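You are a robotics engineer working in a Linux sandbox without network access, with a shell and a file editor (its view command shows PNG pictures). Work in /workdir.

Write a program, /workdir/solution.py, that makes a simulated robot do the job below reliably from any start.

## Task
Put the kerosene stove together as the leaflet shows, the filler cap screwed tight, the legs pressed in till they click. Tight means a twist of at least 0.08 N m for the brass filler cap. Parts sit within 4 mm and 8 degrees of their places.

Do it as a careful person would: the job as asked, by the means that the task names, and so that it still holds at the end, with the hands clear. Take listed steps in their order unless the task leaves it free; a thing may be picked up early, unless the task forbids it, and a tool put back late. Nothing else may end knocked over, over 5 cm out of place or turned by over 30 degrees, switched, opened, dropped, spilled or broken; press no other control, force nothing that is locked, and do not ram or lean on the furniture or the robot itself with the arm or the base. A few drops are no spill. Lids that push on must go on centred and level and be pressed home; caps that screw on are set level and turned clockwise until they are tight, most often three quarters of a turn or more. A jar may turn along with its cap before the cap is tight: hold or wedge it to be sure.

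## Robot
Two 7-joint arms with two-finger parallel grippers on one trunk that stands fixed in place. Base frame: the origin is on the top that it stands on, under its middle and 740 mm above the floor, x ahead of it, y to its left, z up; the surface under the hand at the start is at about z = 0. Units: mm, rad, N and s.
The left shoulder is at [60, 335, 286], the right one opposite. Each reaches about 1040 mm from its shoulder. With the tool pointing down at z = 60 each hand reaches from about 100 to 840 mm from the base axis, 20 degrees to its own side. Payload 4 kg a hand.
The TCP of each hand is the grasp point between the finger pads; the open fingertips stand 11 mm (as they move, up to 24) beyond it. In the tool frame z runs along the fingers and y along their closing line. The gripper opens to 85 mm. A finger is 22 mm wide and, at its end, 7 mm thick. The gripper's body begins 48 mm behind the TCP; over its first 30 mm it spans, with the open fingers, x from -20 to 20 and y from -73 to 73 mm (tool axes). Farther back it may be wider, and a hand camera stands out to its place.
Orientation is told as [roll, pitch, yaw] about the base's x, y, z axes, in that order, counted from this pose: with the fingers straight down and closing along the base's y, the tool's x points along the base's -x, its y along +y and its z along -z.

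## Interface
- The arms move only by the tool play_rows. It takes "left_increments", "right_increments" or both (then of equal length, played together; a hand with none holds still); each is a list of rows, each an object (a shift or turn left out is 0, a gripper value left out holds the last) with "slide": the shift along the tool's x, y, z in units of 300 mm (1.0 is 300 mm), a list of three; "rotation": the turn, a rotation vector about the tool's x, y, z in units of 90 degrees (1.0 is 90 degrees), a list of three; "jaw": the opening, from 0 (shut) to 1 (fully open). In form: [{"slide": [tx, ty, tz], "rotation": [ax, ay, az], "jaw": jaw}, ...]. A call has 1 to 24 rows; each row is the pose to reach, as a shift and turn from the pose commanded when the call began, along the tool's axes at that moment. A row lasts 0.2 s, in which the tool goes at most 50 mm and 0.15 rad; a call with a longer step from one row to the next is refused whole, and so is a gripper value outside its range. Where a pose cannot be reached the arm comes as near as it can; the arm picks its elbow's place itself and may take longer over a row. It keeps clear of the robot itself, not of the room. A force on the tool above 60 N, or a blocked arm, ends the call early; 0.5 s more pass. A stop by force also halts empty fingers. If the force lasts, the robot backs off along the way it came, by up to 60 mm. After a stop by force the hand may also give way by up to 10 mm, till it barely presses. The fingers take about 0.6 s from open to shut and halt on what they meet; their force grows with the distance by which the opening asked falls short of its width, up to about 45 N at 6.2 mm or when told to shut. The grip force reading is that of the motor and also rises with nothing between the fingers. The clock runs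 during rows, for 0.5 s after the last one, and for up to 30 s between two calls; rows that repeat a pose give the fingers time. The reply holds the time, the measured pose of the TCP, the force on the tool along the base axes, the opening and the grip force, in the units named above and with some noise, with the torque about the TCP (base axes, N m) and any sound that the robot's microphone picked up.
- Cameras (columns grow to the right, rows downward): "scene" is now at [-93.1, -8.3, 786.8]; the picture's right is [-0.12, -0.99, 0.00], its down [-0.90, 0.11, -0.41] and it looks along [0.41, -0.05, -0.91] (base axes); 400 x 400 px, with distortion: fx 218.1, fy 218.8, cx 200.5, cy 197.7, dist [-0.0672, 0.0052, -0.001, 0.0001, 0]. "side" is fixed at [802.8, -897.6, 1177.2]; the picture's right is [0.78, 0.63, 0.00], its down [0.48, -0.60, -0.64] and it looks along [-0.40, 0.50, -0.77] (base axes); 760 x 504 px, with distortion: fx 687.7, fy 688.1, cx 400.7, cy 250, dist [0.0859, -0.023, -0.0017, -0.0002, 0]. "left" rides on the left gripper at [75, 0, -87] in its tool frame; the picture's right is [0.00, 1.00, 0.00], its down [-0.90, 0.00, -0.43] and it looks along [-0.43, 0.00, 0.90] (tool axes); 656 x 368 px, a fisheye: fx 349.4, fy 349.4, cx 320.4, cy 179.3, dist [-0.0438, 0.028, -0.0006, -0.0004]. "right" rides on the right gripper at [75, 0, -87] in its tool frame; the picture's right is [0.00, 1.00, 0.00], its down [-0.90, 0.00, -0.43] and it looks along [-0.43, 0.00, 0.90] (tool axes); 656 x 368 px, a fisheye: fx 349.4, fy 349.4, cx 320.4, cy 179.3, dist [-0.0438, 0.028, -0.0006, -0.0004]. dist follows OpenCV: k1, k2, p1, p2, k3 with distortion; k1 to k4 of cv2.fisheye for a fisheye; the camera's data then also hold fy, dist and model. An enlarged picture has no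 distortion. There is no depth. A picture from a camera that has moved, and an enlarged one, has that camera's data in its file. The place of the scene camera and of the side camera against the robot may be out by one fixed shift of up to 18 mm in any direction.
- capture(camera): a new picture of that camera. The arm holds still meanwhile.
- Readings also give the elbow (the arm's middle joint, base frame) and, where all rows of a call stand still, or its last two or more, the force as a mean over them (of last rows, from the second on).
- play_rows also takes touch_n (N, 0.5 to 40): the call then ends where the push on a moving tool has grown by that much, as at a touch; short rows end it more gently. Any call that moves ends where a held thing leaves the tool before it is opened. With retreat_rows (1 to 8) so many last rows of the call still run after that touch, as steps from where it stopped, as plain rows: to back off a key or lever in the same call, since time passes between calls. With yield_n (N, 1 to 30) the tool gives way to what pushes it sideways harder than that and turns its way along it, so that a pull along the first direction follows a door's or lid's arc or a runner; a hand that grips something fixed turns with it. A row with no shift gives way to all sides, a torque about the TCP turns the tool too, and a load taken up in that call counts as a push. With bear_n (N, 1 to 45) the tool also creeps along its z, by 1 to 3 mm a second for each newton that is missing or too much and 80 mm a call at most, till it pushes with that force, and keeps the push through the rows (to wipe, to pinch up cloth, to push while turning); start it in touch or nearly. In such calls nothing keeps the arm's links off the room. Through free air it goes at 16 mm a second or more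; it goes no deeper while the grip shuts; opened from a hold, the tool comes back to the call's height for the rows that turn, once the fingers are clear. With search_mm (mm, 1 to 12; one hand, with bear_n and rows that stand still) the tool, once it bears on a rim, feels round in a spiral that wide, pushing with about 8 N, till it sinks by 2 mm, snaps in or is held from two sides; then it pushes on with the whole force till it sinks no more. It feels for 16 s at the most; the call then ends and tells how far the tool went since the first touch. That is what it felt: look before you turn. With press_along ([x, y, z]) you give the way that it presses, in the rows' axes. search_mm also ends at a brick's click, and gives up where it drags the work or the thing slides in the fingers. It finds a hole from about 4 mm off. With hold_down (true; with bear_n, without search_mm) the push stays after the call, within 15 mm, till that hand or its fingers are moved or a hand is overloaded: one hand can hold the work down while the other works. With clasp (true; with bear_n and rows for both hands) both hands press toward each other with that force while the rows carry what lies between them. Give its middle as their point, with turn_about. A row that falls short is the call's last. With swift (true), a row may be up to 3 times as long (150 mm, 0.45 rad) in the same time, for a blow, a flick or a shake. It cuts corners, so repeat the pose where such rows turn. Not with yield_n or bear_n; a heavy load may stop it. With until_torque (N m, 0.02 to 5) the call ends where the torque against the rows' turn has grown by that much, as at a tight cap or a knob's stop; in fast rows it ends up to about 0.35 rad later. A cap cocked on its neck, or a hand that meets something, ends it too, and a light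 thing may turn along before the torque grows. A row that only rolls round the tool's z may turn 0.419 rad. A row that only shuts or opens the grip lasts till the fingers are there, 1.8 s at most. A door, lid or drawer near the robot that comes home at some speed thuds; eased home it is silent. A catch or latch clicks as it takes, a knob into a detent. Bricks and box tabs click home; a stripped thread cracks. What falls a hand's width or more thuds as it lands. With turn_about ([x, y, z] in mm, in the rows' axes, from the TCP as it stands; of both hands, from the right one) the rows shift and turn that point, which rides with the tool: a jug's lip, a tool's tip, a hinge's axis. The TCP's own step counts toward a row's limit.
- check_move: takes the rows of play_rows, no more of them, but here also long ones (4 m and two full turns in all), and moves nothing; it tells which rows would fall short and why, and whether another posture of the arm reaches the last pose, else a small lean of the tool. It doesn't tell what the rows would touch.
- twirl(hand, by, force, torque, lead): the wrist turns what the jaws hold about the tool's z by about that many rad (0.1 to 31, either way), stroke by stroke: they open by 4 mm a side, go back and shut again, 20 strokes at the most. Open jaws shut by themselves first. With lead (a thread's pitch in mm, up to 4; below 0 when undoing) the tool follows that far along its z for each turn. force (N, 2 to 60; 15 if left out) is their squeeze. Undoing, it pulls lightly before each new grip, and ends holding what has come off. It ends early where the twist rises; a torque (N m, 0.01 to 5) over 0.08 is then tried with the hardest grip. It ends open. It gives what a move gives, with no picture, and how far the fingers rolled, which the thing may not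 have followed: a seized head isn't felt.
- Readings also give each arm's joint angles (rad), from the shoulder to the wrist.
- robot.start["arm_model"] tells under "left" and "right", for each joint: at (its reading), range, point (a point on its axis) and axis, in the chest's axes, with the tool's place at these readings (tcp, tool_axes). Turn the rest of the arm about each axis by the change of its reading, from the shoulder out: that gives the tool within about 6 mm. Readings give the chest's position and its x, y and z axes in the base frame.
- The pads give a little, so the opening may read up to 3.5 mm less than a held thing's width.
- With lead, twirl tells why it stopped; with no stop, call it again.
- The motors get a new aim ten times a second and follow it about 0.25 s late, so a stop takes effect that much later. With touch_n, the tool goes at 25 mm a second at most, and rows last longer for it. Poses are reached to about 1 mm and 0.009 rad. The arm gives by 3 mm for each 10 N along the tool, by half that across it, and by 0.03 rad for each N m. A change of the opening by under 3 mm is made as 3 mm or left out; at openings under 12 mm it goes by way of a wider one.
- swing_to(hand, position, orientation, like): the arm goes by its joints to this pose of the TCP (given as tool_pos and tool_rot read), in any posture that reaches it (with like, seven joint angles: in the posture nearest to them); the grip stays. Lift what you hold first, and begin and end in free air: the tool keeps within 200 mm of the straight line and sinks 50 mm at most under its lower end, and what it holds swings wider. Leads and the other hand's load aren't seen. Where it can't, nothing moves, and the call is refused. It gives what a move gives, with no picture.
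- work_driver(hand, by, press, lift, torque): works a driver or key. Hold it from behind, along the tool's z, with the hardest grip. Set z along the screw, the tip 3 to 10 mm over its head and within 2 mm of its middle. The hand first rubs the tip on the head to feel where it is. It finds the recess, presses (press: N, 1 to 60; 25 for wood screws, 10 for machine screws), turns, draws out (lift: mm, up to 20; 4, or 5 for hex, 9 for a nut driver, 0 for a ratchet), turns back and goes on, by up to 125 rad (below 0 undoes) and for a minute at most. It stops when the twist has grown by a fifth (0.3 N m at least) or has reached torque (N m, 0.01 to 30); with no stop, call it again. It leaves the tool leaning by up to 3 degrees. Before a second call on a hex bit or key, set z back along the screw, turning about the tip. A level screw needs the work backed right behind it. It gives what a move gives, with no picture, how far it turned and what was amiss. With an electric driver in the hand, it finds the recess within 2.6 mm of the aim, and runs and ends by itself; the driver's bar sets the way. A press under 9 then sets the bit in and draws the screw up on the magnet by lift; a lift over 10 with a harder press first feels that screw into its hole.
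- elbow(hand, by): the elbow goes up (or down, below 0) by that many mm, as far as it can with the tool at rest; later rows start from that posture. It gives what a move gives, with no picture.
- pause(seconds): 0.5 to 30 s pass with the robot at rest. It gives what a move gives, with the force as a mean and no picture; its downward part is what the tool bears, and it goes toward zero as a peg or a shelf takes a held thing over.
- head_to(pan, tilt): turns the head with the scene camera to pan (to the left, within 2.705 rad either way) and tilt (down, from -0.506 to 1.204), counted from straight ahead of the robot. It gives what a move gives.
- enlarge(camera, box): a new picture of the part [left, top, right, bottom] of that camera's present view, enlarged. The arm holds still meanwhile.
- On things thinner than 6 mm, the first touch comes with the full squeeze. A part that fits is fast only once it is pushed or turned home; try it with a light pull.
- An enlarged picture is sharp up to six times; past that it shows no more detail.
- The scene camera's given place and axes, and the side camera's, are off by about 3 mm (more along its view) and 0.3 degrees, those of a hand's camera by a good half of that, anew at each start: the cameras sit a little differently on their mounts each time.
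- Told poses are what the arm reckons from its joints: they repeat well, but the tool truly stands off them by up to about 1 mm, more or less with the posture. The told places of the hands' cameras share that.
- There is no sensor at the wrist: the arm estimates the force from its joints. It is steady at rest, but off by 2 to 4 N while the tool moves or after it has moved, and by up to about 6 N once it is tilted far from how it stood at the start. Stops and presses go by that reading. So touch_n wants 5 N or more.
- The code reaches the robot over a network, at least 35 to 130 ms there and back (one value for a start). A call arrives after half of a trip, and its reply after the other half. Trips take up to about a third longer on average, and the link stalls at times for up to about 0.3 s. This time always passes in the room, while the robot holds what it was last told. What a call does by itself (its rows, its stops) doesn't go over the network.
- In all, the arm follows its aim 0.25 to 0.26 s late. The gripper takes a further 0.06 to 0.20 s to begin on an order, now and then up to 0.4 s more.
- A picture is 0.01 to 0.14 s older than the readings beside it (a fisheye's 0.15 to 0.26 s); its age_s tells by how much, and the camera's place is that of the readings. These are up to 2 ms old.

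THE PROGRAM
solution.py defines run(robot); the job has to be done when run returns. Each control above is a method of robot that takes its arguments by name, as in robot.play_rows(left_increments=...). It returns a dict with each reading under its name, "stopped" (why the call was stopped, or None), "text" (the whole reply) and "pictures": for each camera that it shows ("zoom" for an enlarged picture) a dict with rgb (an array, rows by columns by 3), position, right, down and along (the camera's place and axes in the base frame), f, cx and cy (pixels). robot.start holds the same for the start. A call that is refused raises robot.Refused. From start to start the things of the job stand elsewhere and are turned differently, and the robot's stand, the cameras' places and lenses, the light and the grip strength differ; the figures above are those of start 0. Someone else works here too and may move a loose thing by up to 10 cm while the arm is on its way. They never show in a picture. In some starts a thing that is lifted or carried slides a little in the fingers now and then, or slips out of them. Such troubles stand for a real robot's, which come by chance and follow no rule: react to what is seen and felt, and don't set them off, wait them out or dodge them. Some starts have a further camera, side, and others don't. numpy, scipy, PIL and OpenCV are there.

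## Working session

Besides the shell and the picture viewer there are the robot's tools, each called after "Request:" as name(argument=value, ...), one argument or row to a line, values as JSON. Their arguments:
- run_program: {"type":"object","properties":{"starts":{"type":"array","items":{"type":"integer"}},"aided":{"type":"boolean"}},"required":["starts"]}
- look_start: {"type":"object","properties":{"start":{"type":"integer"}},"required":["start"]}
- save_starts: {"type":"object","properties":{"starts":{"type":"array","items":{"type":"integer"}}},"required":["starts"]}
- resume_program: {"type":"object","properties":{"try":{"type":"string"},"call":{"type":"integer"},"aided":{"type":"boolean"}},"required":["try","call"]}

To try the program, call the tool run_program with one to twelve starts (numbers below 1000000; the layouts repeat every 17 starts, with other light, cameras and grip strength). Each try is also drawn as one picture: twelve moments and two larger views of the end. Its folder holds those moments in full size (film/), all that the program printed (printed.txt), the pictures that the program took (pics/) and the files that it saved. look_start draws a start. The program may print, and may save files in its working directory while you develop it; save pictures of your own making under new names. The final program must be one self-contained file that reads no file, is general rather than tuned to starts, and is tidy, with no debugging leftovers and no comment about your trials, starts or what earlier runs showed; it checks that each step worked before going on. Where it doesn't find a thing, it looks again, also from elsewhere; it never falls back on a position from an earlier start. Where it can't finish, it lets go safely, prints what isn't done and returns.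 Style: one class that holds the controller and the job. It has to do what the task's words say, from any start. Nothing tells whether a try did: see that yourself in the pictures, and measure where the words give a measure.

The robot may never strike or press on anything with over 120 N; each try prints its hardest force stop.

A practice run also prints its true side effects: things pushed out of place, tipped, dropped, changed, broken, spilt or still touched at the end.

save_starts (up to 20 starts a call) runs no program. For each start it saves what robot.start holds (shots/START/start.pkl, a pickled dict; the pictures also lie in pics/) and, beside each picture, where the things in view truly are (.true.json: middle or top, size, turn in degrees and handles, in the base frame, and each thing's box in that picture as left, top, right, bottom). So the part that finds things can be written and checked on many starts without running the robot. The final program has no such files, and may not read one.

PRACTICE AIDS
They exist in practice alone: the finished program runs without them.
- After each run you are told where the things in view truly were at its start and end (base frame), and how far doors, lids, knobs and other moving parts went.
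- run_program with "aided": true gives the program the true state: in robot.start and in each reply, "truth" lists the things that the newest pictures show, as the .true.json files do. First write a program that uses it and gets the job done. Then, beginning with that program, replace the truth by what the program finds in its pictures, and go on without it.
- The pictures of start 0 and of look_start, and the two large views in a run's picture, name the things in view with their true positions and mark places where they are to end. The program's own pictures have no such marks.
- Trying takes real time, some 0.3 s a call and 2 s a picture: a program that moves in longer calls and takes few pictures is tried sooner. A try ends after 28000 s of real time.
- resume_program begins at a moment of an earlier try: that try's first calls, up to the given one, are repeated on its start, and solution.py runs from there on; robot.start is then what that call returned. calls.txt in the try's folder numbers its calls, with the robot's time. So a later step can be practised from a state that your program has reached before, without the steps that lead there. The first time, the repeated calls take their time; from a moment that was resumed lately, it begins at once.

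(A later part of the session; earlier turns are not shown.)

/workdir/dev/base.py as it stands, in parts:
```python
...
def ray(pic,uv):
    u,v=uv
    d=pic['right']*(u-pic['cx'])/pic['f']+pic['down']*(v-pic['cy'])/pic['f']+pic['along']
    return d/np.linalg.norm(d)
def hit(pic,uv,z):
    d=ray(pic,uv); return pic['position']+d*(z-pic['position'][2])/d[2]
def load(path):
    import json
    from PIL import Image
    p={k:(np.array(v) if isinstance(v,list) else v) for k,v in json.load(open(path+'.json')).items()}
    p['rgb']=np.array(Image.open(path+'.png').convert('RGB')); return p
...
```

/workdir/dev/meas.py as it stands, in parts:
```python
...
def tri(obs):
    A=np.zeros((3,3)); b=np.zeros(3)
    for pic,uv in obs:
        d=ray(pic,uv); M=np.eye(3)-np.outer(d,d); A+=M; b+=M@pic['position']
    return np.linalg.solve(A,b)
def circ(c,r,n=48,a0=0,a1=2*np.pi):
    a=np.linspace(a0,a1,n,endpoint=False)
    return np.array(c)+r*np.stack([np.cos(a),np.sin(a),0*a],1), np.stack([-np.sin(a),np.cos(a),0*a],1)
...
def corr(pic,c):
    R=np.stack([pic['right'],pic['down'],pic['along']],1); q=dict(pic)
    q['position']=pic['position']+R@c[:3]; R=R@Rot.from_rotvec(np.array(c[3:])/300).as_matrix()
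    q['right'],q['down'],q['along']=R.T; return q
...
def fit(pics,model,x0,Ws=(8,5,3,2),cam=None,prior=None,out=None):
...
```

View /workdir/pics/m1.png

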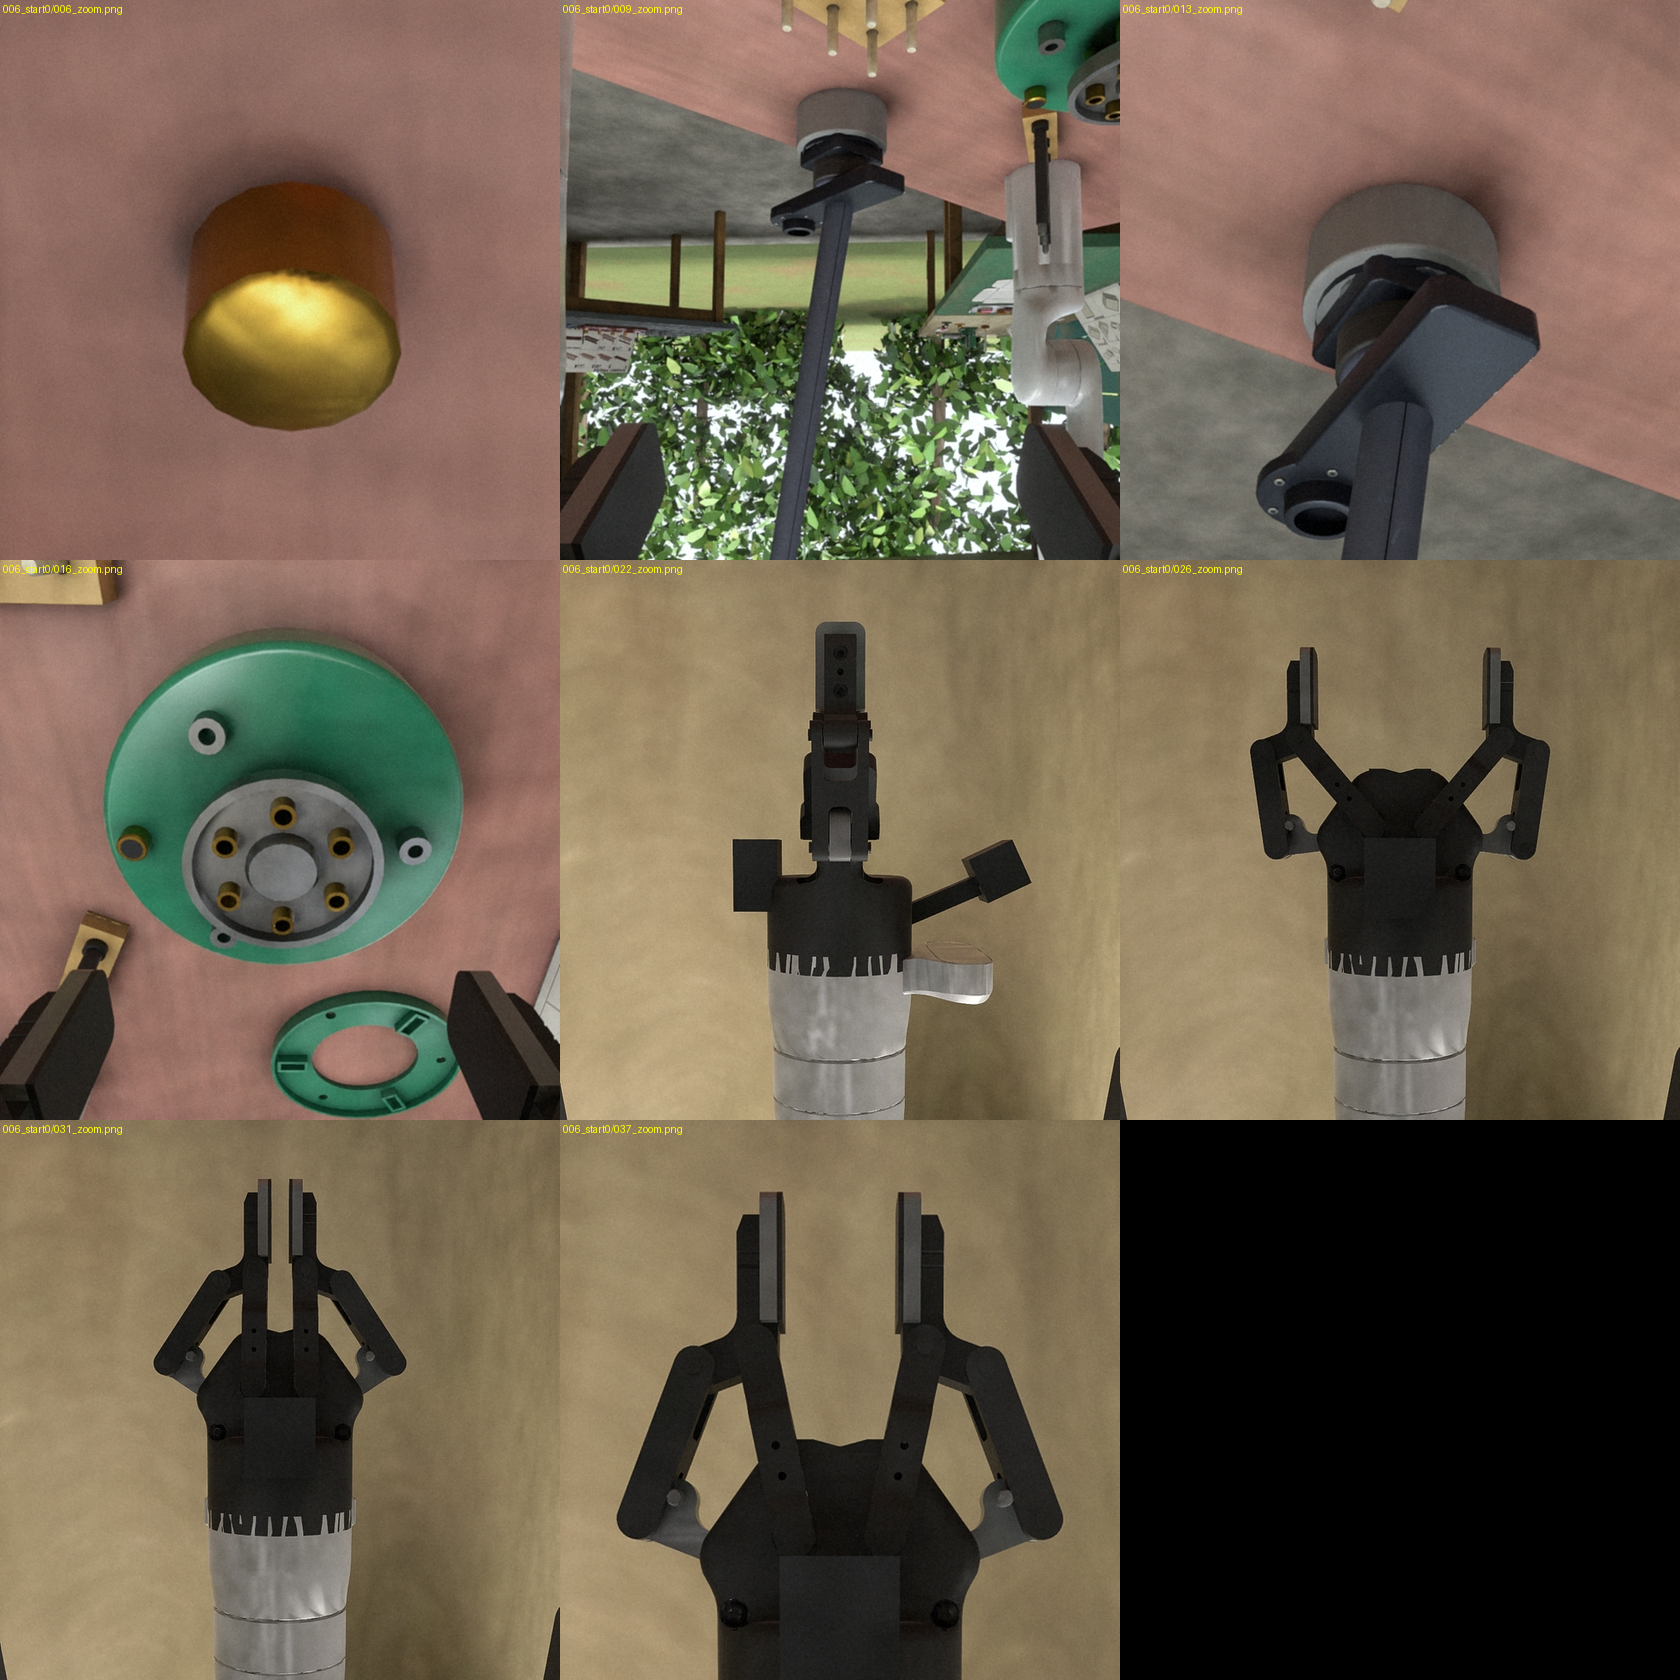

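```bash
cd /workdir/dev; grep -o "^.\{0,150\}" ../runs/006_start0/printed.txt | grep -E "swing|gripper_width" | tail -6; tail -1 ../runs/006_start0/printed.txt | head -c 400; echo; grep -o "'name': '[a-z ]*'" ../runs/006_start0/printed.txt | sort | uniq -c; cat ../shots/*/pics/*.true.json | grep -o '"name": "[a-z ]*"' | sort | uniq -c; cat > m3.py <<'EOF'
from meas import *
L=lambda i:load('/workdir/runs/006_start0/pics/%03d_zoom'%i)
k=656/560
def on(p,uv,c,o):
    uv=(np.array(uv)-o)*k; d=ray(p,uv); q=p['position']+d*(c[1]-p['position'][1])/d[1]; return (round(float(q[0]-c[0]),1),round(float(c[2]-q[2]),1))
c=np.array([420,150,330.])
print('side',[on(L(22),u,c,(560,560)) for u in [(734,840),(734,911),(1012,840),(1031,882),(982,902),(963,858),(993,965),(993,1000),(770,880),(912,880),(775,1100),(905,1100),(800,825),(880,825)]])
print('open',[on(L(26),u,c-[0,11,0],(1120,560)) for u in [(1300,648),(1313,648),(1288,662),(1300,730),(1287,724),(1252,745),(1265,855),(1400,770),(1487,648),(1500,648),(1550,750)]])
print('8.5',[on(L(31),u,c-[0,11,0],(0,1120)) for u in [(258,1179),(270,1179),(245,1193),(258,1256),(243,1255),(212,1273),(154,1362),(280,1332),(290,1179),(302,1179)]])
print('34',[on(L(37),u,c-[0,11,0],(560,1120)) for u in [(760,1192),(778,1192),(737,1225),(742,1215),(760,1322),(737,1315),(678,1352),(617,1522),(840,1440),(902,1192),(921,1192)]])
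a,b=L(9),L(13)
T=lambda u,v:tri([(a,(np.array(u)-(560,0))*k),(b,(np.array(v)-(1120,0))*k)]).round()
print('mast',T((838,205),(1398,412)),T((798,229),(1318,517)),T((903,177),(1536,314)),T((868,166),(1436,278)),T((842,110),(1404,255)))
n=np.array([0,1,0.])
for uv in [(838,205),(790,555)]:
    d=ray(a,(np.array(uv)-(560,0))*k); print((a['position']-d*a['position'][1]/d[1]).round())
print([hit(b,(np.array(u)-(1120,0))*k,20).round() for u in [(1305,255),(1500,255)]])
import json
print(json.load(open('/workdir/shots/0/pics/000_side.true.json'))['things'][-1])
EOF
python3 m3.py
```

```text
swing 15.3s [ 0.46  0.22 -0.    1.53  0.    1.39  2.68] [-0.06 -0.   -0.07  0.    0.01 -0.   -0.02] [-0.1 -0.2  0.3] [-0.003 -0.003 -0.   ] None
swing 5.3s [-0.28  0.21 -0.    1.79 -1.14  1.67 -1.07] [ 0.04  0.    0.04 -0.   -0.    0.01  0.01] [ 0.3 -0.  -0.1] [ 0.    -0.002  0.003] None
swing 14.3s [ 0.46  0.22 -0.    1.53  0.    1.39 -2.03] [ 0.04 -0.    0.04  0.   -0.01 -0.    0.01] [ 0.2 -0.1  0.3] [ 0.    -0.003  0.002] None
left_gripper_width: 8.7
right_gripper_width: 85.2
swing 0.9s [ 0.46  0.22  0.    1.53 -0.    1.39 -2.04] [ 0.04 -0.    0.04  0.   -0.01 -0.    0.01] [0.2 0.  0.1] [ 0.    -0.003  0.001] None
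{'stopped': None, 'text': "right hand would fall short: row 2, 3 (row 2: the arm would meet the robot's body; short by 194.0 mm and 0.0 rad; no clear posture reaches the last pose from here)", 'right hand would fall short': "row 2, 3 (row 2: the arm would meet the robot's body; short by 194.0 mm and 0.0 rad; no clear posture reaches the last pose from here)", 'truth': [{'name': 'stiff wick', 'cent
      2 'name': 'brass filler cap'
      2 'name': 'brass flame spreader'
      6 'name': 'iron pot rest'
      2 'name': 'narrow flame tube'
     12 'name': 'stiff wick'
      4 'name': 'stove leg'
      2 'name': 'stove top ring'
      2 'name': 'wide flame tube'
     68 "name": "brass filler cap"
     68 "name": "brass flame spreader"
    204 "name": "iron pot rest"
      4 "name": "leaflet"
     68 "name": "narrow flame tube"
    400 "name": "stiff wick"
    140 "name": "stove leg"
     68 "name": "stove top ring"
     68 "name": "wide flame tube"
side [(55.3, -82.8), (55.8, -119.6), (-88.6, -82.5), (-99.0, -104.2), (-73.7, -114.7), (-63.4, -91.8), (-80.1, -147.8), (-80.5, -166.5), (36.9, -103.4), (-37.0, -103.3), (35.0, -221.0), (-34.6, -220.9), (21.2, -75.0), (-20.2, -74.9)]
open [(49.7, 10.9), (43.4, 10.9), (55.7, 4.2), (50.2, -28.6), (56.6, -25.7), (74.1, -35.9), (68.5, -90.4), (0.5, -48.0), (-42.2, 11.1), (-48.6, 11.2), (-74.2, -38.1)]
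8.5 [(11.4, 24.8), (5.5, 24.8), (17.8, 18.1), (11.4, -12.0), (18.8, -11.5), (34.2, -20.3), (63.6, -64.0), (0.5, -49.0), (-4.3, 24.8), (-10.2, 24.9)]
34 [(23.9, 23.8), (18.7, 23.8), (30.7, 14.5), (29.2, 17.3), (24.1, -13.2), (30.8, -11.2), (48.3, -21.9), (67.0, -71.6), (0.5, -47.4), (-17.5, 23.9), (-23.0, 23.9)]
mast [  2.   4. 109.] [-81.   0. 118.] [ 72. -23.  93.] [69. 24. 93.] [-1. -2. -1.]
[ -5.   0. 107.]
[-90.   0. 503.]
[array([-10.,  50.,  20.]), array([ 39., -34.,  20.])]
{'name': 'leaflet', 'centre': [618.0, -320.0, 133.0], 'size': [420.0, 193.0, 265.0], 'yaw': -87.0, 'tilt': 0, 'foot_top_z': [0.0, 265.0], 'box': [410, 271, 634, 515]}
```

```bash
cd /workdir/dev; cat > m4.py <<'EOF'
from meas import *
np.set_printoptions(precision=1,suppress=True)
cam=np.array([-1.17,-3.,-3.74,-0.66,0.51,-0.1])*.8
L=lambda r,i:corr(load('/workdir/runs/%03d_start0/pics/%03d_zoom'%(r,i)),cam)
def onr(p,uv,c,r,near=True):
    d=ray(p,uv); o=p['position']-np.append(c,0); a=d[:2]@d[:2]; b=o[:2]@d[:2]; q=b*b-a*(o[:2]@o[:2]-r*r)
    t=(-b+(-1 if near else 1)*np.sqrt(max(q,0)))/a; return round((o+t*d)[2],1)
c=np.array([291.6,-42.15]); P=[L(4,i) for i in (6,12,18,23)]
rad=lambda p,uv,z:round(np.linalg.norm(hit(p,uv,z)[:2]-c),1)
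print('tank r',[[rad(P[0],u,z) for u in [(96,232),(580,232),(338,482)]] for z in (44,48,52)])
print('top near',[onr(P[2],(200,736-656),c,r) for r in (98,100,102)],'bottom',[rad(P[2],(212,674-656),0)],'far',[rad(P[2],(250,1113-656),z) for z in (46,50,54)])
print('tray near top',onr(P[3],(872-656,851-656),c,53.2),'bottom',onr(P[3],(872-656,822-656),c,53.2),'floor far',onr(P[3],(868-656,1020-656),c,47.8,False),'boss base',onr(P[3],(868-656,910-656),c,20.3))
s=c+75*np.array([np.cos(2.094),np.sin(2.094)]); print('socket',onr(P[3],(823-656,698-656),s,9),onr(P[3],(823-656,667-656),s,9))
print('neck outer',np.linalg.norm(hit(P[0],(319,20),60)-hit(P[0],(361,20),60))/2,'tube outer',np.linalg.norm(hit(P[0],(411,242),88)-hit(P[0],(447,242),88))/2,'boss',np.linalg.norm(hit(P[0],(286,241),84)-hit(P[0],(391,241),84))/2)
a,b=L(4,29),L(5,15)
print('block',[hit(b,u,z) for z in (24,26,28) for u in [(233,171),(474,217),(541,524)]],[hit(b,u,0) for u in [(292,137),(518,181),(574,478)]])
print([hit(a,u,z) for z in (24,26,28) for u in [(169,356),(436,330)]],[hit(a,u,62) for u in [(243,116),(438,95),(240,319),(411,304)]])
print('legblock',[hit(load('/workdir/runs/005_start0/pics/068_zoom'),u,z) for u,z in [((12,136),0),((644,190),0),((653,250),16),((612,369),16),((4,325),16)]])
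Z=np.zeros(6)
p=L(4,35); fit([p],lambda x,i:[circ([x['x'],x['y'],80],x['a']),circ([x['x'],x['y'],80],x['b'])],dict(x=399,y=149,a=21,b=24),Ws=(10,6,4,2),cam=Z)
p=L(4,40); fit([p],lambda x,i:[circ([x['x'],x['y'],88],x['a']),circ([x['x'],x['y'],88],x['b'])],dict(x=505,y=225,a=44,b=47),Ws=(6,6,4,2),cam=Z)
p=L(4,46); k=hit(p,(980-656,1089-656),25); print('spreader knob',k,np.linalg.norm(hit(p,(930-656,1108-656),25)-hit(p,(1030-656,1068-656),25))/2)
print('disc',onr(p,(920-656,888-656),k[:2],25),onr(p,(915-656,874-656),k[:2],25),'knob base',onr(p,(935-656,983-656),k[:2],8),'knob r',np.linalg.norm(hit(p,(883-656,1030-656),10)-hit(p,(998-656,990-656),10))/2)
p=L(6,6); k=656/560; print('cap',np.linalg.norm(hit(p,(183*k,352*k),18)-hit(p,(401*k,352*k),18))/2)
print('wick',np.linalg.norm(hit(a,(212,288),27)-hit(a,(247,283),27))/2,np.linalg.norm(hit(a,(226,319),62)-hit(a,(254,319),62))/2)
z=[load('/workdir/runs/003_start0/pics/%03d_zoom'%i) for i in (5,6,7,8)]
u=lambda x,y,i:(1311-x-656*(i%2),1311-y-656*(i//2))
print('leaflet',hit(z[0],u(1152,1288,0),0),hit(z[1],u(93,1311,1),0))
for i,xy in ((2,(1063,451)),(3,(168,457))): print(hit(z[i],u(*xy,i),265))
q=L(4,23); print(hit(q,(915-656,1217-656),0),hit(q,(1157-656,1006-656),265),hit(q,(1157-656,1006-656),0))
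EOF
python3 m4.py
```

```text
tank r [[np.float64(104.7), np.float64(105.7), np.float64(106.2)], [np.float64(103.5), np.float64(104.3), np.float64(105.1)], [np.float64(102.2), np.float64(103.0), np.float64(104.0)]]
top near [np.float64(40.1), np.float64(45.1), np.float64(50.2)] bottom [np.float64(103.9)] far [np.float64(103.2), np.float64(98.2), np.float64(93.1)]
tray near top 86.5 bottom 74.7 floor far 77.2 boss base 78.5
socket 62.9 49.9
neck outer 8.252450370862396 tube outer 6.7820573136495375 boss 20.047138512440544
block [array([129.1, 188.1,  24. ]), array([203.6, 186.8,  24. ]), array([201.1,  71.9,  24. ]), array([131. , 189.2,  26. ]), array([205. , 187.9,  26. ]), array([202.5,  73.8,  26. ]), array([132.9, 190.3,  28. ]), array([206.4, 189. ,  28. ]), array([203.9,  75.7,  28. ])] [array([131.9, 189.6,   0. ]), array([204.8, 187.9,   0. ]), array([202.5,  75.3,   0. ])]
[array([130.5,  75.6,  24. ]), array([205.3,  74.1,  24. ]), array([130.4,  76.2,  26. ]), array([204.7,  74.7,  26. ]), array([130.4,  76.8,  28. ]), array([204.1,  75.3,  28. ])] [array([147.9, 133.5,  62. ]), array([187.9, 132.3,  62. ]), array([147. ,  93.9,  62. ]), array([187.2,  92.6,  62. ])]
legblock [array([ 172.2, -148.7,    0. ]), array([ 117.4, -258.7,    0. ]), array([ 116.3, -258.3,   16. ]), array([  86.7, -243.6,   16. ]), array([ 141.3, -132.4,   16. ])]
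{'x': 398.82, 'y': 149.09, 'a': 21.01, 'b': 24.12} cam [ 0.  0.  0.  0. -0. -0.] med 0.13
{'x': 504.9, 'y': 224.73, 'a': 42.92, 'b': 47.16} cam [ 0. -0. -0.  0. -0. -0.] med 0.23
spreader knob [428.  350.6  25. ] 6.490839406862653
disc 8.1 5.2 knob base 10.0 knob r 7.681616147171425
cap 13.43256118998223
wick 4.706278435247038 3.3606028101776033
leaflet [ 531.8 -536.3    0. ] [ 518. -111.    0.]
[ 662.9 -521.4  265. ]
[ 652.6 -112.8  265. ]
[ 543.1 -550.2   -0. ] [197.2 163.6 265. ] [ 519.4 -119.     0. ]
```

```bash
cd /workdir/dev
mkdir -p src; cat > src/a_geometry.py <<'EOF'
"""Put the kerosene stove together as its leaflet shows.

The parts are found by fitting models of their shapes to the pictures of the hand cameras.
Grasps and paths are planned against the same models.  Units are mm, rad and N.
"""
from types import SimpleNamespace as Record

import cv2
import numpy as np
from scipy.ndimage import map_coordinates
from scipy.spatial.transform import Rotation

X, Y, Z = np.eye(3)
DOWN = np.diag([-1.0, 1.0, -1.0])
HANDS = ("left", "right")
DEG = np.pi / 180


# ---------------------------------------------------------------- poses

def turn(axis, angle):
    """The rotation about an axis by an angle, or one for each of many angles."""
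    angle = np.asarray(angle, float)
    matrices = Rotation.from_rotvec(angle.reshape(-1, 1) * axis).as_matrix()
    return matrices.reshape(angle.shape + (3, 3))


def frame(position=(0, 0, 0), rotation=np.eye(3)):
    """A pose as a 4 x 4 matrix, or a stack of them."""
    position, rotation = np.asarray(position, float), np.asarray(rotation, float)
    pose = np.zeros(np.broadcast_shapes(position.shape[:-1], rotation.shape[:-2]) + (4, 4))
    pose[..., :3, :3], pose[..., :3, 3], pose[..., 3, 3] = rotation, position, 1
    return pose


def inverse(pose):
    return np.linalg.inv(pose)


def carried(pose, points):
    """Points of a pose's frame, told in the frame around it."""
    points = np.asarray(points, float)
    if points.ndim == 1:
        return pose[..., :3, :3] @ points + pose[..., :3, 3]
    return points @ np.swapaxes(pose[..., :3, :3], -1, -2) + pose[..., None, :3, 3]


def shifted(pose, shift):
    return frame(shift) @ pose


def twisted(pose, twist, pivot):
    """A pose shifted by twist[:3] and turned about the pivot by the vector twist[3:]."""
    rotation = Rotation.from_rotvec(twist[..., 3:]).as_matrix()
    return frame(pivot + twist[..., :3] - rotation @ pivot, rotation) @ pose


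def angle_between(a, b):
    return np.arccos(np.clip(np.dot(a, b) / np.linalg.norm(a) / np.linalg.norm(b), -1, 1))


def polar(radius, angle, z=0.0):
    return np.array([radius * np.cos(angle), radius * np.sin(angle), z])


# ---------------------------------------------------------------- shapes

def solid(polygon, half=None, at=(0, 0, 0), yaw=0.0, cut=False, sharp=True):
    """A polygon in (x, z), turned about z or, with half, drawn out that far each way along y.

    A cut is taken out of the solids before it.  Only sharp solids have edges worth fitting.
    """
    polygon = np.array(polygon, float)
    outlines = [polygon] if half else [polygon, polygon * (-1, 1)]
    low, high = np.vstack(outlines).min(0), np.vstack(outlines).max(0)
    cell = max(0.2, (high - low).max() / 400)
    origin = low - 12
    columns, rows = np.ceil((high + 12 - origin) / cell).astype(int)
    mask = np.zeros((rows, columns), np.uint8)
    for outline in outlines:
        cv2.fillPoly(mask, [np.round((outline - origin) / cell * 16).astype(np.int32)], 1, shift=4)
    field = cell * (cv2.distanceTransform(1 - mask, cv2.DIST_L2, 5)
                    - np.maximum(cv2.distanceTransform(mask, cv2.DIST_L2, 5) - 1, 0))
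    depth = half or high[0]
    pose = frame(at, turn(Z, yaw))
    corners = [(x, y, z) for x in (low[0], high[0]) for y in (-depth, depth) for z in (low[1], high[1])]
    return Record(polygon=polygon, half=half, pose=pose, back=inverse(pose), cut=cut, sharp=sharp,
                  field=field, origin=origin, cell=cell, corners=carried(pose, corners))


def box(x, y, z, **more):
    return solid([(x[0], z[0]), (x[1], z[0]), (x[1], z[1]), (x[0], z[1])], half=y, **more)


def tube(inner, outer, bottom, top, **more):
    return solid([(inner, bottom), (outer, bottom), (outer, top), (inner, top)], **more)


def solid_distance(part, points):
    x, y, z = np.moveaxis(carried(part.back, points), -1, 0)
    u = ((x if part.half else np.hypot(x, y)) - part.origin[0]) / part.cell
    v = (z - part.origin[1]) / part.cell
    column = np.clip(u + 0.5, 0, part.field.shape[1] - 1).astype(int)
    row = np.clip(v + 0.5, 0, part.field.shape[0] - 1).astype(int)
    beyond = np.maximum(np.hypot(u - column, v - row) - 1, 0) * part.cell
    flat = part.field[row, column] + beyond
    if not part.half:
        return flat
    side = np.abs(y) - part.half
    return np.where((flat > 0) & (side > 0), np.hypot(flat, side), np.maximum(flat, side))


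def distance(model, points):
    """How far points of a model's frame lie outside it; below zero inside."""
    result = np.full(len(points), np.inf)
    for part in model.solids:
        found = solid_distance(part, points)
        result = np.maximum(result, -found) if part.cut else np.minimum(result, found)
    return result


def skin(model, spacing):
    """Points about that far apart on the surface of a model."""
    patches = []
    for part in model.solids:
        if part.cut:
            continue
        for a, b in zip(part.polygon, np.roll(part.polygon, -1, 0)):
            for x, z in np.linspace(a, b, int(np.linalg.norm(b - a) / spacing) + 1, endpoint=False):
                if part.half:
                    across = np.linspace(-part.half, part.half, int(2 * part.half / spacing) + 2)
                    line = [(x, y, z) for y in across]
                else:
                    around = np.linspace(0, 2 * np.pi, int(2 * np.pi * x / spacing) + 4, endpoint=False)
                    line = [polar(x, angle, z) for angle in around]
                patches.append(carried(part.pose, line))
    return np.vstack(patches)


def shape(solids, colours=(), fold=0):
    """A model made of solids.  fold tells how often it repeats in a turn about z; 0 is round."""
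    corners = np.vstack([part.corners for part in solids if not part.cut])
    low, high = corners.min(0), corners.max(0)
    model = Record(solids=solids, colours=colours, fold=fold, low=low, high=high,
                   centre=(low + high) / 2, size=(high - low).max())
    model.skin = skin(model, max(4.0, model.size / 20))
    if colours:
        rim = 4 + model.size / 20
        points = np.random.default_rng(0).uniform(low - 2 * rim, high + 2 * rim, (20000, 3))
        away = distance(model, points)
        model.core = points[away < 0][:60]
        model.halo = points[(away > rim) & (away < 2 * rim) & (points[:, 2] > 0)][:60]
    return model


def outline(model, eye, spacing):
    """Points on the edges and contours of a model as seen from the eye, and their directions."""
    points, directions = [], []
    for part in model.solids:
        if not part.sharp:
            continue
        lines, arcs = [], []
        ex, ey, ez = carried(part.back, eye)
        for (x0, z0), (x1, z1) in zip(part.polygon, np.roll(part.polygon, -1, 0)):
            if part.half:
                h = part.half
                lines += [((x0, -h, z0), (x0, h, z0)), ((x0, h, z0), (x1, h, z1)), ((x0, -h, z0), (x1, -h, z1))]
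                continue
            if x0 > 0:
                count = int(np.clip(2 * np.pi * x0 / spacing, 16, 72))
                angle = np.linspace(0, 2 * np.pi, count, endpoint=False)
                c, s = np.cos(angle), np.sin(angle)
                arcs.append((np.stack([x0 * c, x0 * s, z0 + 0 * c], 1), np.stack([-s, c, 0 * c], 1)))
            if abs(z1 - z0) > 3 and x0 > 0:
                cosine = (x0 + (x1 - x0) * (ez - z0) / (z1 - z0)) / (np.hypot(ex, ey) + 1e-6)
                for sign in (1, -1) if abs(cosine) < 1 else ():
                    angle = np.arctan2(ey, ex) + sign * np.arccos(cosine)
                    lines.append((polar(x0, angle, z0), polar(x1, angle, z1)))
        for a, b in np.array(lines).reshape(-1, 2, 3):
            length = np.linalg.norm(b - a)
            count = int(min(length / spacing + 0.5, 40))
            along = (np.arange(count)[:, None] + 1) / (count + 1)
            arcs.append((a + along * (b - a), np.tile((b - a) / length, (count, 1))))
        points += [carried(part.pose, p) for p, _ in arcs]
        directions += [d @ part.pose[:3, :3].T for _, d in arcs]
    return np.vstack(points), np.vstack(directions)


def hidden(points, eye, things):
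    """Which points one of the things hides from the eye."""
    result = np.zeros(len(points), bool)
    for thing in things:
        model, back = thing.model, inverse(thing.pose)
        start = carried(back, points)
        ray = carried(back, eye) - start
        length = np.linalg.norm(ray, axis=1)
        ray = ray / length[:, None] + 1e-9
        bounds = np.stack([(model.low - start) / ray, (model.high - start) / ray])
        gone, end = np.maximum(bounds.min(0).max(1), 0.5), np.minimum(bounds.max(0).min(1), length - 25)
        active = np.flatnonzero((gone < end) & ~result)
        while len(active):
            away = distance(model, start[active] + gone[active, None] * ray[active])
            result[active[away < -0.35]] = True
            gone[active] += np.maximum(0.8 * away, 1.0)
            active = active[(away >= -0.35) & (gone[active] < end[active])]
    return result


def gap(points, things, radius=0.0, reach=60.0):
    """The least distance from balls at the points to the things, counted up to reach."""
    radius = np.broadcast_to(radius, points.shape[:-1]).ravel()
    points, least = points.reshape(-1, 3), reach
    for thing in things:
        local = carried(inverse(thing.pose), points)
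        near = np.maximum(thing.model.low - local, local - thing.model.high).max(1) - radius < least
        if near.any():
            least = min(least, (distance(thing.model, local[near]) - radius[near]).min())
    return least


# ---------------------------------------------------------------- the stove and the robot

WICK_SEATS = [polar(34, (30 + 60 * k) * DEG, 50) for k in range(6)]
LEG_SEATS = [polar(75, 120 * k * DEG, 52.5) for k in range(3)]
NECK = polar(86, np.pi, 60.5)
TRAY_FLOOR = 78.0
POCKETS = [frame(polar(70.7, (60 + 120 * k) * DEG, 6), turn(Z, (60 + 120 * k) * DEG)) for k in range(3)]

MODELS = {
    "tank": shape(
        [solid([(0, 0), (105, 0), (105, 46), (101, 50), (0, 50)], sharp=False),
         solid([(0, 74), (53.1, 74), (53.1, 86), (47.8, 86), (47.8, 78), (20.2, 78), (20.2, 84), (18.1, 86), (0, 86)]),
         solid([(0, 50), (9.2, 50), (9.2, 59.5), (8.2, 60.5), (6.2, 60.5), (0, 60.5)], at=NECK * (1, 1, 0))]
        + [tube(4.15, 6.8, 50, 88, at=seat * (1, 1, 0)) for seat in WICK_SEATS]
        + [tube(4.15, 9, 50, 62.5, at=seat * (1, 1, 0)) for seat in LEG_SEATS],
        ("green", "pale", "grey"), fold=1),
    "leaflet": shape(
        [solid([(-97, 0), (97, 0), (38, 265)], half=210)], ("pale", "green", "grey"), fold=1),
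    "ring": shape(
        [solid([(52, 0), (92, 0), (92, 14), (89, 14), (89, 6), (52, 6)])]
        + [box((-14.7, 14.7), 8, (0, 9), at=p[:3, 3], yaw=np.arctan2(p[1, 3], p[0, 3])) for p in POCKETS]
        + [box((-11.85, 11.85), 5.15, (0, 9), at=p[:3, 3], yaw=np.arctan2(p[1, 3], p[0, 3]), cut=True) for p in POCKETS]
        + [tube(0, 4.85, 0, 6, at=seat * (1, 1, 0), cut=True) for seat in LEG_SEATS],
        ("green", "pale"), fold=3),
    "wick block": shape([box((-57, 57), 37, (0, 26))], ("wood",), fold=2),
    "leg block": shape([box((-62, 62), 17, (0, 16))], ("wood",), fold=2),
    "wide tube": shape([tube(43, 47.1, 0, 88)], ("steel",)),
    "narrow tube": shape([tube(21, 24.1, 0, 80)], ("steel",)),
    "spreader": shape(
        [solid([(0, 0), (19, 0), (20.3, 1.5), (20.3, 6), (25, 6), (25, 9), (8, 9), (8, 23.5), (6.5, 25), (0, 25)])],
        ("brass",)),
    "cap": shape([solid([(0, 15), (10.5, 15), (10.5, 0), (13.4, 0), (13.4, 18), (0, 18)])], ("brass",)),
    "rest": shape(
        [solid([(-9.8, 0), (9.8, 0), (11, 1.2), (11, 26.4), (7.4, 30), (-11, 30), (-32, 30), (-32, 25.2),
                (-11, 16.4), (-11, 1.2)], half=4.45)], ("dark",), fold=1),
    "leg": shape(
        [solid([(0, 0), (2.8, 0), (3.8, 1.5), (3.8, 10), (9, 10), (9, 17), (6.5, 17), (6.5, 124), (3.8, 124),
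                (3.8, 131), (2, 136), (0, 136)])], ("dark",)),
    "wick": shape([solid([(0, 0), (3, 0), (3.9, 1.5), (3.9, 56.5), (3, 58), (0, 58)])], ("pale", "grey")),
}

MAST = Record(kind="mast", pose=frame(), model=shape(
    [tube(0, 52, 0, 85), box((-115, 75), 30, (85, 125)),
     solid([(-22, 105), (22, 105), (-128, 800), (-172, 800)], half=22)]))


def finger_reach(opening):
    """How far the fingertips stand beyond the TCP at an opening."""
    return np.sqrt(57.0 ** 2 - ((opening - 11) / 2) ** 2) - 32.2


def hand_model(opening):
    """The gripper with its camera, in the tool frame."""
    tip, inner = finger_reach(opening), opening / 2
    solids = [box((-42, 42), 21, (-100, -48), yaw=np.pi / 2), tube(0, 39, -200, -100),
              box((-56, -31), 18, (-120, -82)), box((37, 100), 15, (-125, -80)), box((30, 81), 46, (-168, -135))]
    for yaw in (np.pi / 2, -np.pi / 2):
        link = [(inner, tip - 38), (inner + 15, tip - 38), (inner + 32, tip - 46),
                (68 + inner / 7, tip - 95), (38, -100), (inner / 3 + 5, -60)]
        solids += [box((inner, inner + 7), 11, (tip - 38, tip), yaw=yaw),
                   box((inner + 7, inner + 14), 8, (tip - 38, tip - 7), yaw=yaw),
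                   solid(link, half=17, yaw=yaw)]
    model = shape(solids)
    fingers = skin(model, 3.0)
    model.skin = np.vstack([fingers[fingers[:, 2] > tip - 40], model.skin[model.skin[:, 2] <= tip - 40]])
    return model
EOF
cat > src/b_vision.py <<'EOF'


# ---------------------------------------------------------------- pictures

def project(view, points):
    """The pixels at which a view shows points of the base frame."""
    x, y, z = np.moveaxis((points - view.pose[:3, 3]) @ view.pose[:3, :3], -1, 0)
    if view.fisheye is None:
        scale = 1 / np.maximum(z, 1.0)
    else:
        radius = np.hypot(x, y) + 1e-9
        angle = np.arctan2(radius, z)
        scale = angle * np.polyval([*view.fisheye[::-1], 1], np.minimum(angle, 1.3) ** 2) / radius
    return np.stack([view.f * scale * x + view.centre[0], view.f * scale * y + view.centre[1]], -1)


def within(view, pixels, margin=3):
    return ((pixels >= margin) & (pixels < np.array(view.rgb.shape[1::-1]) - 1 - margin)).all(-1)


def lookup(image, pixels, layer=Ellipsis):
    column = np.clip(pixels[..., 0] + 0.5, 0, image.shape[-1] - 1).astype(int)
    row = np.clip(pixels[..., 1] + 0.5, 0, image.shape[-2] - 1).astype(int)
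    return image[layer, row, column]


def pixel_size(view, point):
    return np.linalg.norm(point - view.pose[:3, 3]) / view.f


def tones(view):
    """The picture with its shadows lifted, so that edges count alike in light and shade."""
    if "tones" not in view.cache:
        lifted = np.sqrt(view.rgb.astype(np.float32) + 6)
        view.cache["tones"] = lifted * (11 / np.median(lifted))
    return view.cache["tones"]


def edge_layers(view, shrink):
    """For eight directions, how clearly an edge runs across them at each pixel of the shrunk picture."""
    if shrink not in view.cache:
        image = cv2.GaussianBlur(tones(view), (0, 0), 0.7 * shrink)[::shrink, ::shrink]
        dx, dy = (cv2.Sobel(image, cv2.CV_32F, *order) / 8 for order in ((1, 0), (0, 1)))
        angles = np.arange(8, dtype=np.float32) * np.pi / 8
        slopes = np.stack([np.linalg.norm(dx * np.cos(a) + dy * np.sin(a), axis=2) for a in angles])
        clear = np.maximum(slopes - np.roll(slopes, 4, 0) - np.median(slopes), 0)
        view.cache[shrink] = clear / (clear + 0.35)
    return view.cache[shrink]


def visible_outline(view, thing, others, pixels_apart):
    """The points and directions, in the thing's frame, of those of its edges that a view shows."""
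    eye = view.pose[:3, 3]
    spacing = pixels_apart * pixel_size(view, carried(thing.pose, thing.model.centre))
    points, directions = outline(thing.model, carried(inverse(thing.pose), eye), spacing)
    placed = carried(thing.pose, points)
    shown = within(view, project(view, placed))
    shown[shown] = ~hidden(placed[shown], eye, [thing, *view.robot, *others])
    return points[shown], directions[shown]


def edge_normals(view, points, directions):
    pixels = project(view, points)
    along = project(view, points + 0.1 * directions) - pixels
    along /= np.linalg.norm(along, axis=-1, keepdims=True) + 1e-12
    return pixels, along[..., ::-1] * (1, -1)


def match_edges(view, thing, others, window):
    """Pair the thing's edges with the picture's.

    Gives the model's points, each one's miss in pixels, how that changes as the point moves,
    and how far the pairing can be trusted.
    """
    points, directions = visible_outline(view, thing, others, 5)
    points, directions = carried(thing.pose, points), directions @ thing.pose[:3, :3].T
    pixels, normals = edge_normals(view, points, directions)
    if "slopes" not in view.cache:
        image = cv2.GaussianBlur(tones(view), (0, 0), 0.9)
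        slopes = np.stack([cv2.Sobel(image, cv2.CV_32F, *order) / 8 for order in ((1, 0), (0, 1))])
        view.cache["slopes"] = np.moveaxis(slopes, -1, 1), np.median(np.linalg.norm(slopes, axis=-1))
    slopes, grain = view.cache["slopes"]
    steps = np.arange(-window - 0.5, window + 0.6, 0.25)
    probes = (pixels[:, None] + steps[:, None] * normals[:, None]).T[::-1]
    dx, dy = (np.stack([map_coordinates(c, probes, order=1, mode="nearest") for c in slope]) for slope in slopes)
    across = np.linalg.norm(dx * normals[:, 0] + dy * normals[:, 1], axis=0)
    along = np.linalg.norm(dy * normals[:, 0] - dx * normals[:, 1], axis=0)
    clear = np.maximum(across - 1.5 * along - grain, 0)
    clear = clear / (clear + 0.15)
    clear[1:-1] *= (across[1:-1] >= across[:-2]) & (across[1:-1] >= across[2:])
    clear[[0, -1]] = 0
    best = (clear * np.exp(-0.5 * (steps[:, None] / window) ** 2)).argmax(0)
    change = np.stack([((project(view, points + 0.1 * axis) - pixels) * normals).sum(1) for axis in (X, Y, Z)], 1)
    return points, steps[best], change / 0.1, clear[best, np.arange(len(best))]


def solve_robustly(slopes, misses, trust, offset, softness):
    """The step, in units of each parameter's spread, that best takes up the misses."""
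    step = np.zeros(slopes.shape[1])
    for _ in range(6):
        weight = 0.3 * trust / (1 + ((misses - slopes @ step) / softness) ** 2)
        normal = slopes.T @ (weight[:, None] * slopes) + np.eye(len(step))
        step = np.linalg.solve(normal, slopes.T @ (weight * misses) - offset)
    return step


def align(views, thing, others, freedom):
    """Move the thing, within the freedom's twists, to where its edges roughly meet those of the views."""
    random = np.random.default_rng(0)
    pivot, start = carried(thing.pose, thing.model.centre), thing.pose
    reach = np.max(np.linalg.norm(freedom[:, :3], axis=1) + np.linalg.norm(freedom[:, 3:], axis=1) * thing.model.size / 2)
    edges = [visible_outline(view, thing, others, 8) for view in views]
    best, spread = np.zeros((1, len(freedom))), 1.0
    while True:
        tries = best[random.integers(len(best), size=150 * len(freedom))]
        tries = np.vstack([best, tries + spread * random.uniform(-1, 1, tries.shape)])
        poses = twisted(start, tries @ freedom, pivot)
        score, finest = -0.01 * (tries ** 2).sum(1), True
        for view, (points, directions) in zip(views, edges):
            if len(points) < 8:
                continue
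            sizes = np.array([spread * reach / 6, thing.model.size / 30]) / pixel_size(view, pivot)
            shrink = int(2 ** np.floor(np.log2(np.clip(sizes.min(), 1, 8))))
            finest &= sizes[0] < 0.4
            keep = random.permutation(len(points))[:250]
            pixels, normals = edge_normals(view, carried(poses, points[keep]),
                                           directions[keep] @ np.swapaxes(poses[:, :3, :3], 1, 2))
            layer = np.round(np.arctan2(normals[..., 1], normals[..., 0]) * 8 / np.pi).astype(int) % 8
            found = lookup(edge_layers(view, shrink), pixels / shrink, layer) * within(view, pixels)
            score += found.mean(1) / len(views)
        order = np.argsort(-score)
        best, spread = tries[order[:8]], spread / 2
        if finest:
            thing.pose = poses[order[0]]
            return


def refine(views, thing, others, freedom):
    """Settle the thing on the edges near its own.  Gives the share of its edges that the views bear out."""
    pivot, offset = carried(thing.pose, thing.model.centre), np.zeros(len(freedom))
    for window in (3.0, 2.0, 1.5):
        points, misses, change, trust = map(np.concatenate, zip(*(match_edges(v, thing, others, window) for v in views)))
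        if len(points) < 12:
            return 0.0
        slopes = np.hstack([change, np.cross(points - pivot, change)]) @ freedom.T
        step = solve_robustly(slopes, misses, trust, offset, window / 3)
        thing.pose, offset = twisted(thing.pose, step @ freedom, pivot), offset + step
    return float(np.mean(trust * np.exp(-0.5 * (misses - slopes @ step) ** 2)))


def fit(views, thing, others, freedom):
    align(views, thing, others, freedom)
    return refine(views, thing, others, freedom)


def freedom_of(shifts=(), turns=()):
    """Twists for a fit: each shift and each turn is a vector as long as it may be large."""
    return np.array([[*v, 0, 0, 0] for v in shifts] + [[0, 0, 0, *v] for v in turns], float)
EOF
cat > src/c_arm.py <<'EOF'


# ---------------------------------------------------------------- arm kinematics

def arm_geometry(model, chest):
    """An arm's joints with all its readings at zero."""
    points, axes = np.array(model["point"] + [model["tcp"]]), np.array(model["axis"])
    tool = np.array(model["tool_axes"]).T
    for joint in reversed(range(7)):
        back = turn(axes[joint], -model["at"][joint])
        points[joint + 1:] = (points[joint + 1:] - points[joint]) @ back.T + points[joint]
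        axes[joint + 1:], tool = axes[joint + 1:] @ back.T, back @ tool
    return Record(points=points + chest, axes=axes.round(), tool=tool.round(), limits=np.array(model["range"]))


def forward(arm, joints):
    """For each set of joint angles, the places of the joints and the pose of the tool."""
    joints = np.atleast_2d(joints)
    rotation, places = np.eye(3), [np.tile(arm.points[0], (len(joints), 1))]
    for joint in range(7):
        rotation = rotation @ turn(arm.axes[joint], joints[:, joint])
        places.append(places[-1] + rotation @ (arm.points[joint + 1] - arm.points[joint]))
    return np.stack(places, 1), frame(places[-1], rotation @ arm.tool)


def postures(arm, tool):
    """Joint angles that reach a tool pose, and for each set how awkward it is."""
    upper, fore, wrist = np.diff(arm.points[[1, 3, 5, 7], 2])
    aim = tool[:3, 3] - wrist * tool[:3, 2] - arm.points[1]
    if not 240 < np.linalg.norm(aim) < upper + fore - 6:
        return np.zeros((0, 7)), np.zeros(0)
    swivel, flip, fold = (grid.ravel() for grid in np.meshgrid(np.arange(-60, 61, 15) * DEG, (1, -1), (1, -1)))
    aim = np.tile(aim, (len(swivel), 1))
    for _ in range(3):
        span = np.linalg.norm(aim, axis=1, keepdims=True)
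        line, span = aim / span, np.clip(span, upper - fore + 1, upper + fore - 0.01)
        up = Z - line * line[:, 2:]
        up /= np.linalg.norm(up, axis=1, keepdims=True)
        out = np.cos(swivel)[:, None] * up + np.sin(swivel)[:, None] * np.cross(line, up)
        along = (upper ** 2 - fore ** 2 + span ** 2) / (2 * span)
        elbow = along * line + np.sqrt(upper ** 2 - along ** 2) * out
        q1, q2 = np.arctan2(flip * elbow[:, 1], flip * elbow[:, 0]), flip * np.arccos(np.clip(elbow[:, 2] / upper, -1, 1))
        shoulder = turn(Z, q1) @ turn(Y, q2)
        forearm = np.einsum("nji,nj->ni", shoulder, line * span - elbow) / fore
        q3, q4 = np.arctan2(forearm[:, 1], forearm[:, 0]), np.arccos(np.clip(forearm[:, 2], -1, 1))
        rest = np.swapaxes(shoulder @ turn(Z, q3) @ turn(Y, q4), 1, 2) @ tool[:3, :3] @ arm.tool.T
        q5, q6 = np.arctan2(fold * rest[:, 1, 2], fold * rest[:, 0, 2]), fold * np.arccos(np.clip(rest[:, 2, 2], -1, 1))
        q7 = np.arctan2(fold * rest[:, 2, 1], -fold * rest[:, 2, 0])
        joints = np.stack([q1, q2, q3, q4, q5, q6, q7], 1) * arm.axes.sum(1)
        miss = tool[:3, 3] - forward(arm, joints)[1][:, :3, 3]
        aim = aim + miss
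    room = np.minimum(joints - arm.limits[:, 0], arm.limits[:, 1] - joints).min(1)
    awkward = 2 * swivel ** 2 + 3 * np.maximum(0.4 - room, 0) + 0.4 * (np.abs(q3) + np.abs(q5)) + (fold < 0)
    good = (np.linalg.norm(miss, axis=1) < 2) & (room > 0.06)
    return joints[good], awkward[good]


def arm_balls(places):
    """The centres and radii of balls that cover an arm, from the places of its joints."""
    links = [(places[:, 0] * (1, 1, 0), places[:, 1], 6), (places[:, 1], places[:, 3], 8),
             (places[:, 3], places[:, 5], 7), (places[:, 5], places[:, 6], 4)]
    centres = np.concatenate([np.linspace(a, b, count, axis=1) for a, b, count in links], 1)
    return centres, np.repeat([52.0, 58.0, 52.0, 46.0], [count for _, _, count in links])


def tool_pose(position, yaw, lean=0.0):
    """The tool pointing down with its camera looking toward yaw, its fingers leaning that way."""
    return frame(position, turn(Z, yaw) @ turn(Y, -lean) @ DOWN)
EOF
cat > build.sh <<'EOF'
#!/bin/bash
cd /workdir/dev; cat src/*.py > stove.py; cat stove.py $1 > ../solution.py
EOF
chmod +x build.sh; ./build.sh
cat > t_survey.py <<'EOF'


def run(robot):
    last=robot.start
    arms={h:arm_geometry(last['arm_model'][h],last['chest position']) for h in HANDS}
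    def swing(h,T):
        nonlocal last
        q,c=postures(arms[h],T); q0=np.array(last[h+'_joint angles'])
        if not len(q): print('noik'); return False
        q=q[(c+.15*np.abs(q-q0).sum(1)).argmin()]
        try: last=robot.swing_to(hand=h,position=T[:3,3].tolist(),orientation=Rotation.from_matrix(T[:3,:3]@DOWN).as_euler('xyz').tolist(),like=q.tolist())
        except robot.Refused as e: print('refused',h,e); return False
        if last['stopped']: print(last['stopped'])
        return True
    rows={h+'_increments':[{'slide':[0,0,-(390-last[h+'_tool_pos'][2])/300*k/4]} for k in range(1,5)] for h in HANDS}
    last=robot.play_rows(**rows)
    for h,s in zip(HANDS,(1,-1)): swing(h,tool_pose((380,s*335,390),0))
    import pickle
    out=[]
    for h,s in zip(HANDS,(1,-1)):
        for p,yaw,lean in (((600,s*230,380),0,0),((430,s*250,390),0,-.45),((250,s*130,380),0,-.6),((250,s*520,380),0,-.6)):
            if swing(h,tool_pose(p,yaw,lean)):
                o=robot.capture(camera=h); out.append((h,{k:v for k,v in last.items() if k!='truth'},o['pictures'][h]))
        swing(h,tool_pose((380,s*335,390),0))
    pickle.dump((robot.start,out),open('survey.pkl','wb')); print(last['clock'])
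EOF
./build.sh t_survey.py; python3 -c "
import time;t=time.time()
from stove import *
print(time.time()-t); t=time.time(); h=hand_model(30); print(time.time()-t,len(h.skin),{k:(len(m.skin),len(m.core),len(m.halo)) for k,m in MODELS.items()})"
```

```text
0.5019166469573975
0.03528881072998047 2200 {'tank': (2120, 60, 60), 'leaflet': (836, 60, 60), 'ring': (910, 60, 60), 'wick block': (728, 60, 60), 'leg block': (336, 60, 60), 'wide tube': (2540, 60, 60), 'narrow tube': (1694, 60, 60), 'spreader': (587, 60, 60), 'cap': (323, 60, 60), 'rest': (156, 60, 60), 'leg': (347, 60, 60), 'wick': (230, 60, 60)}
```

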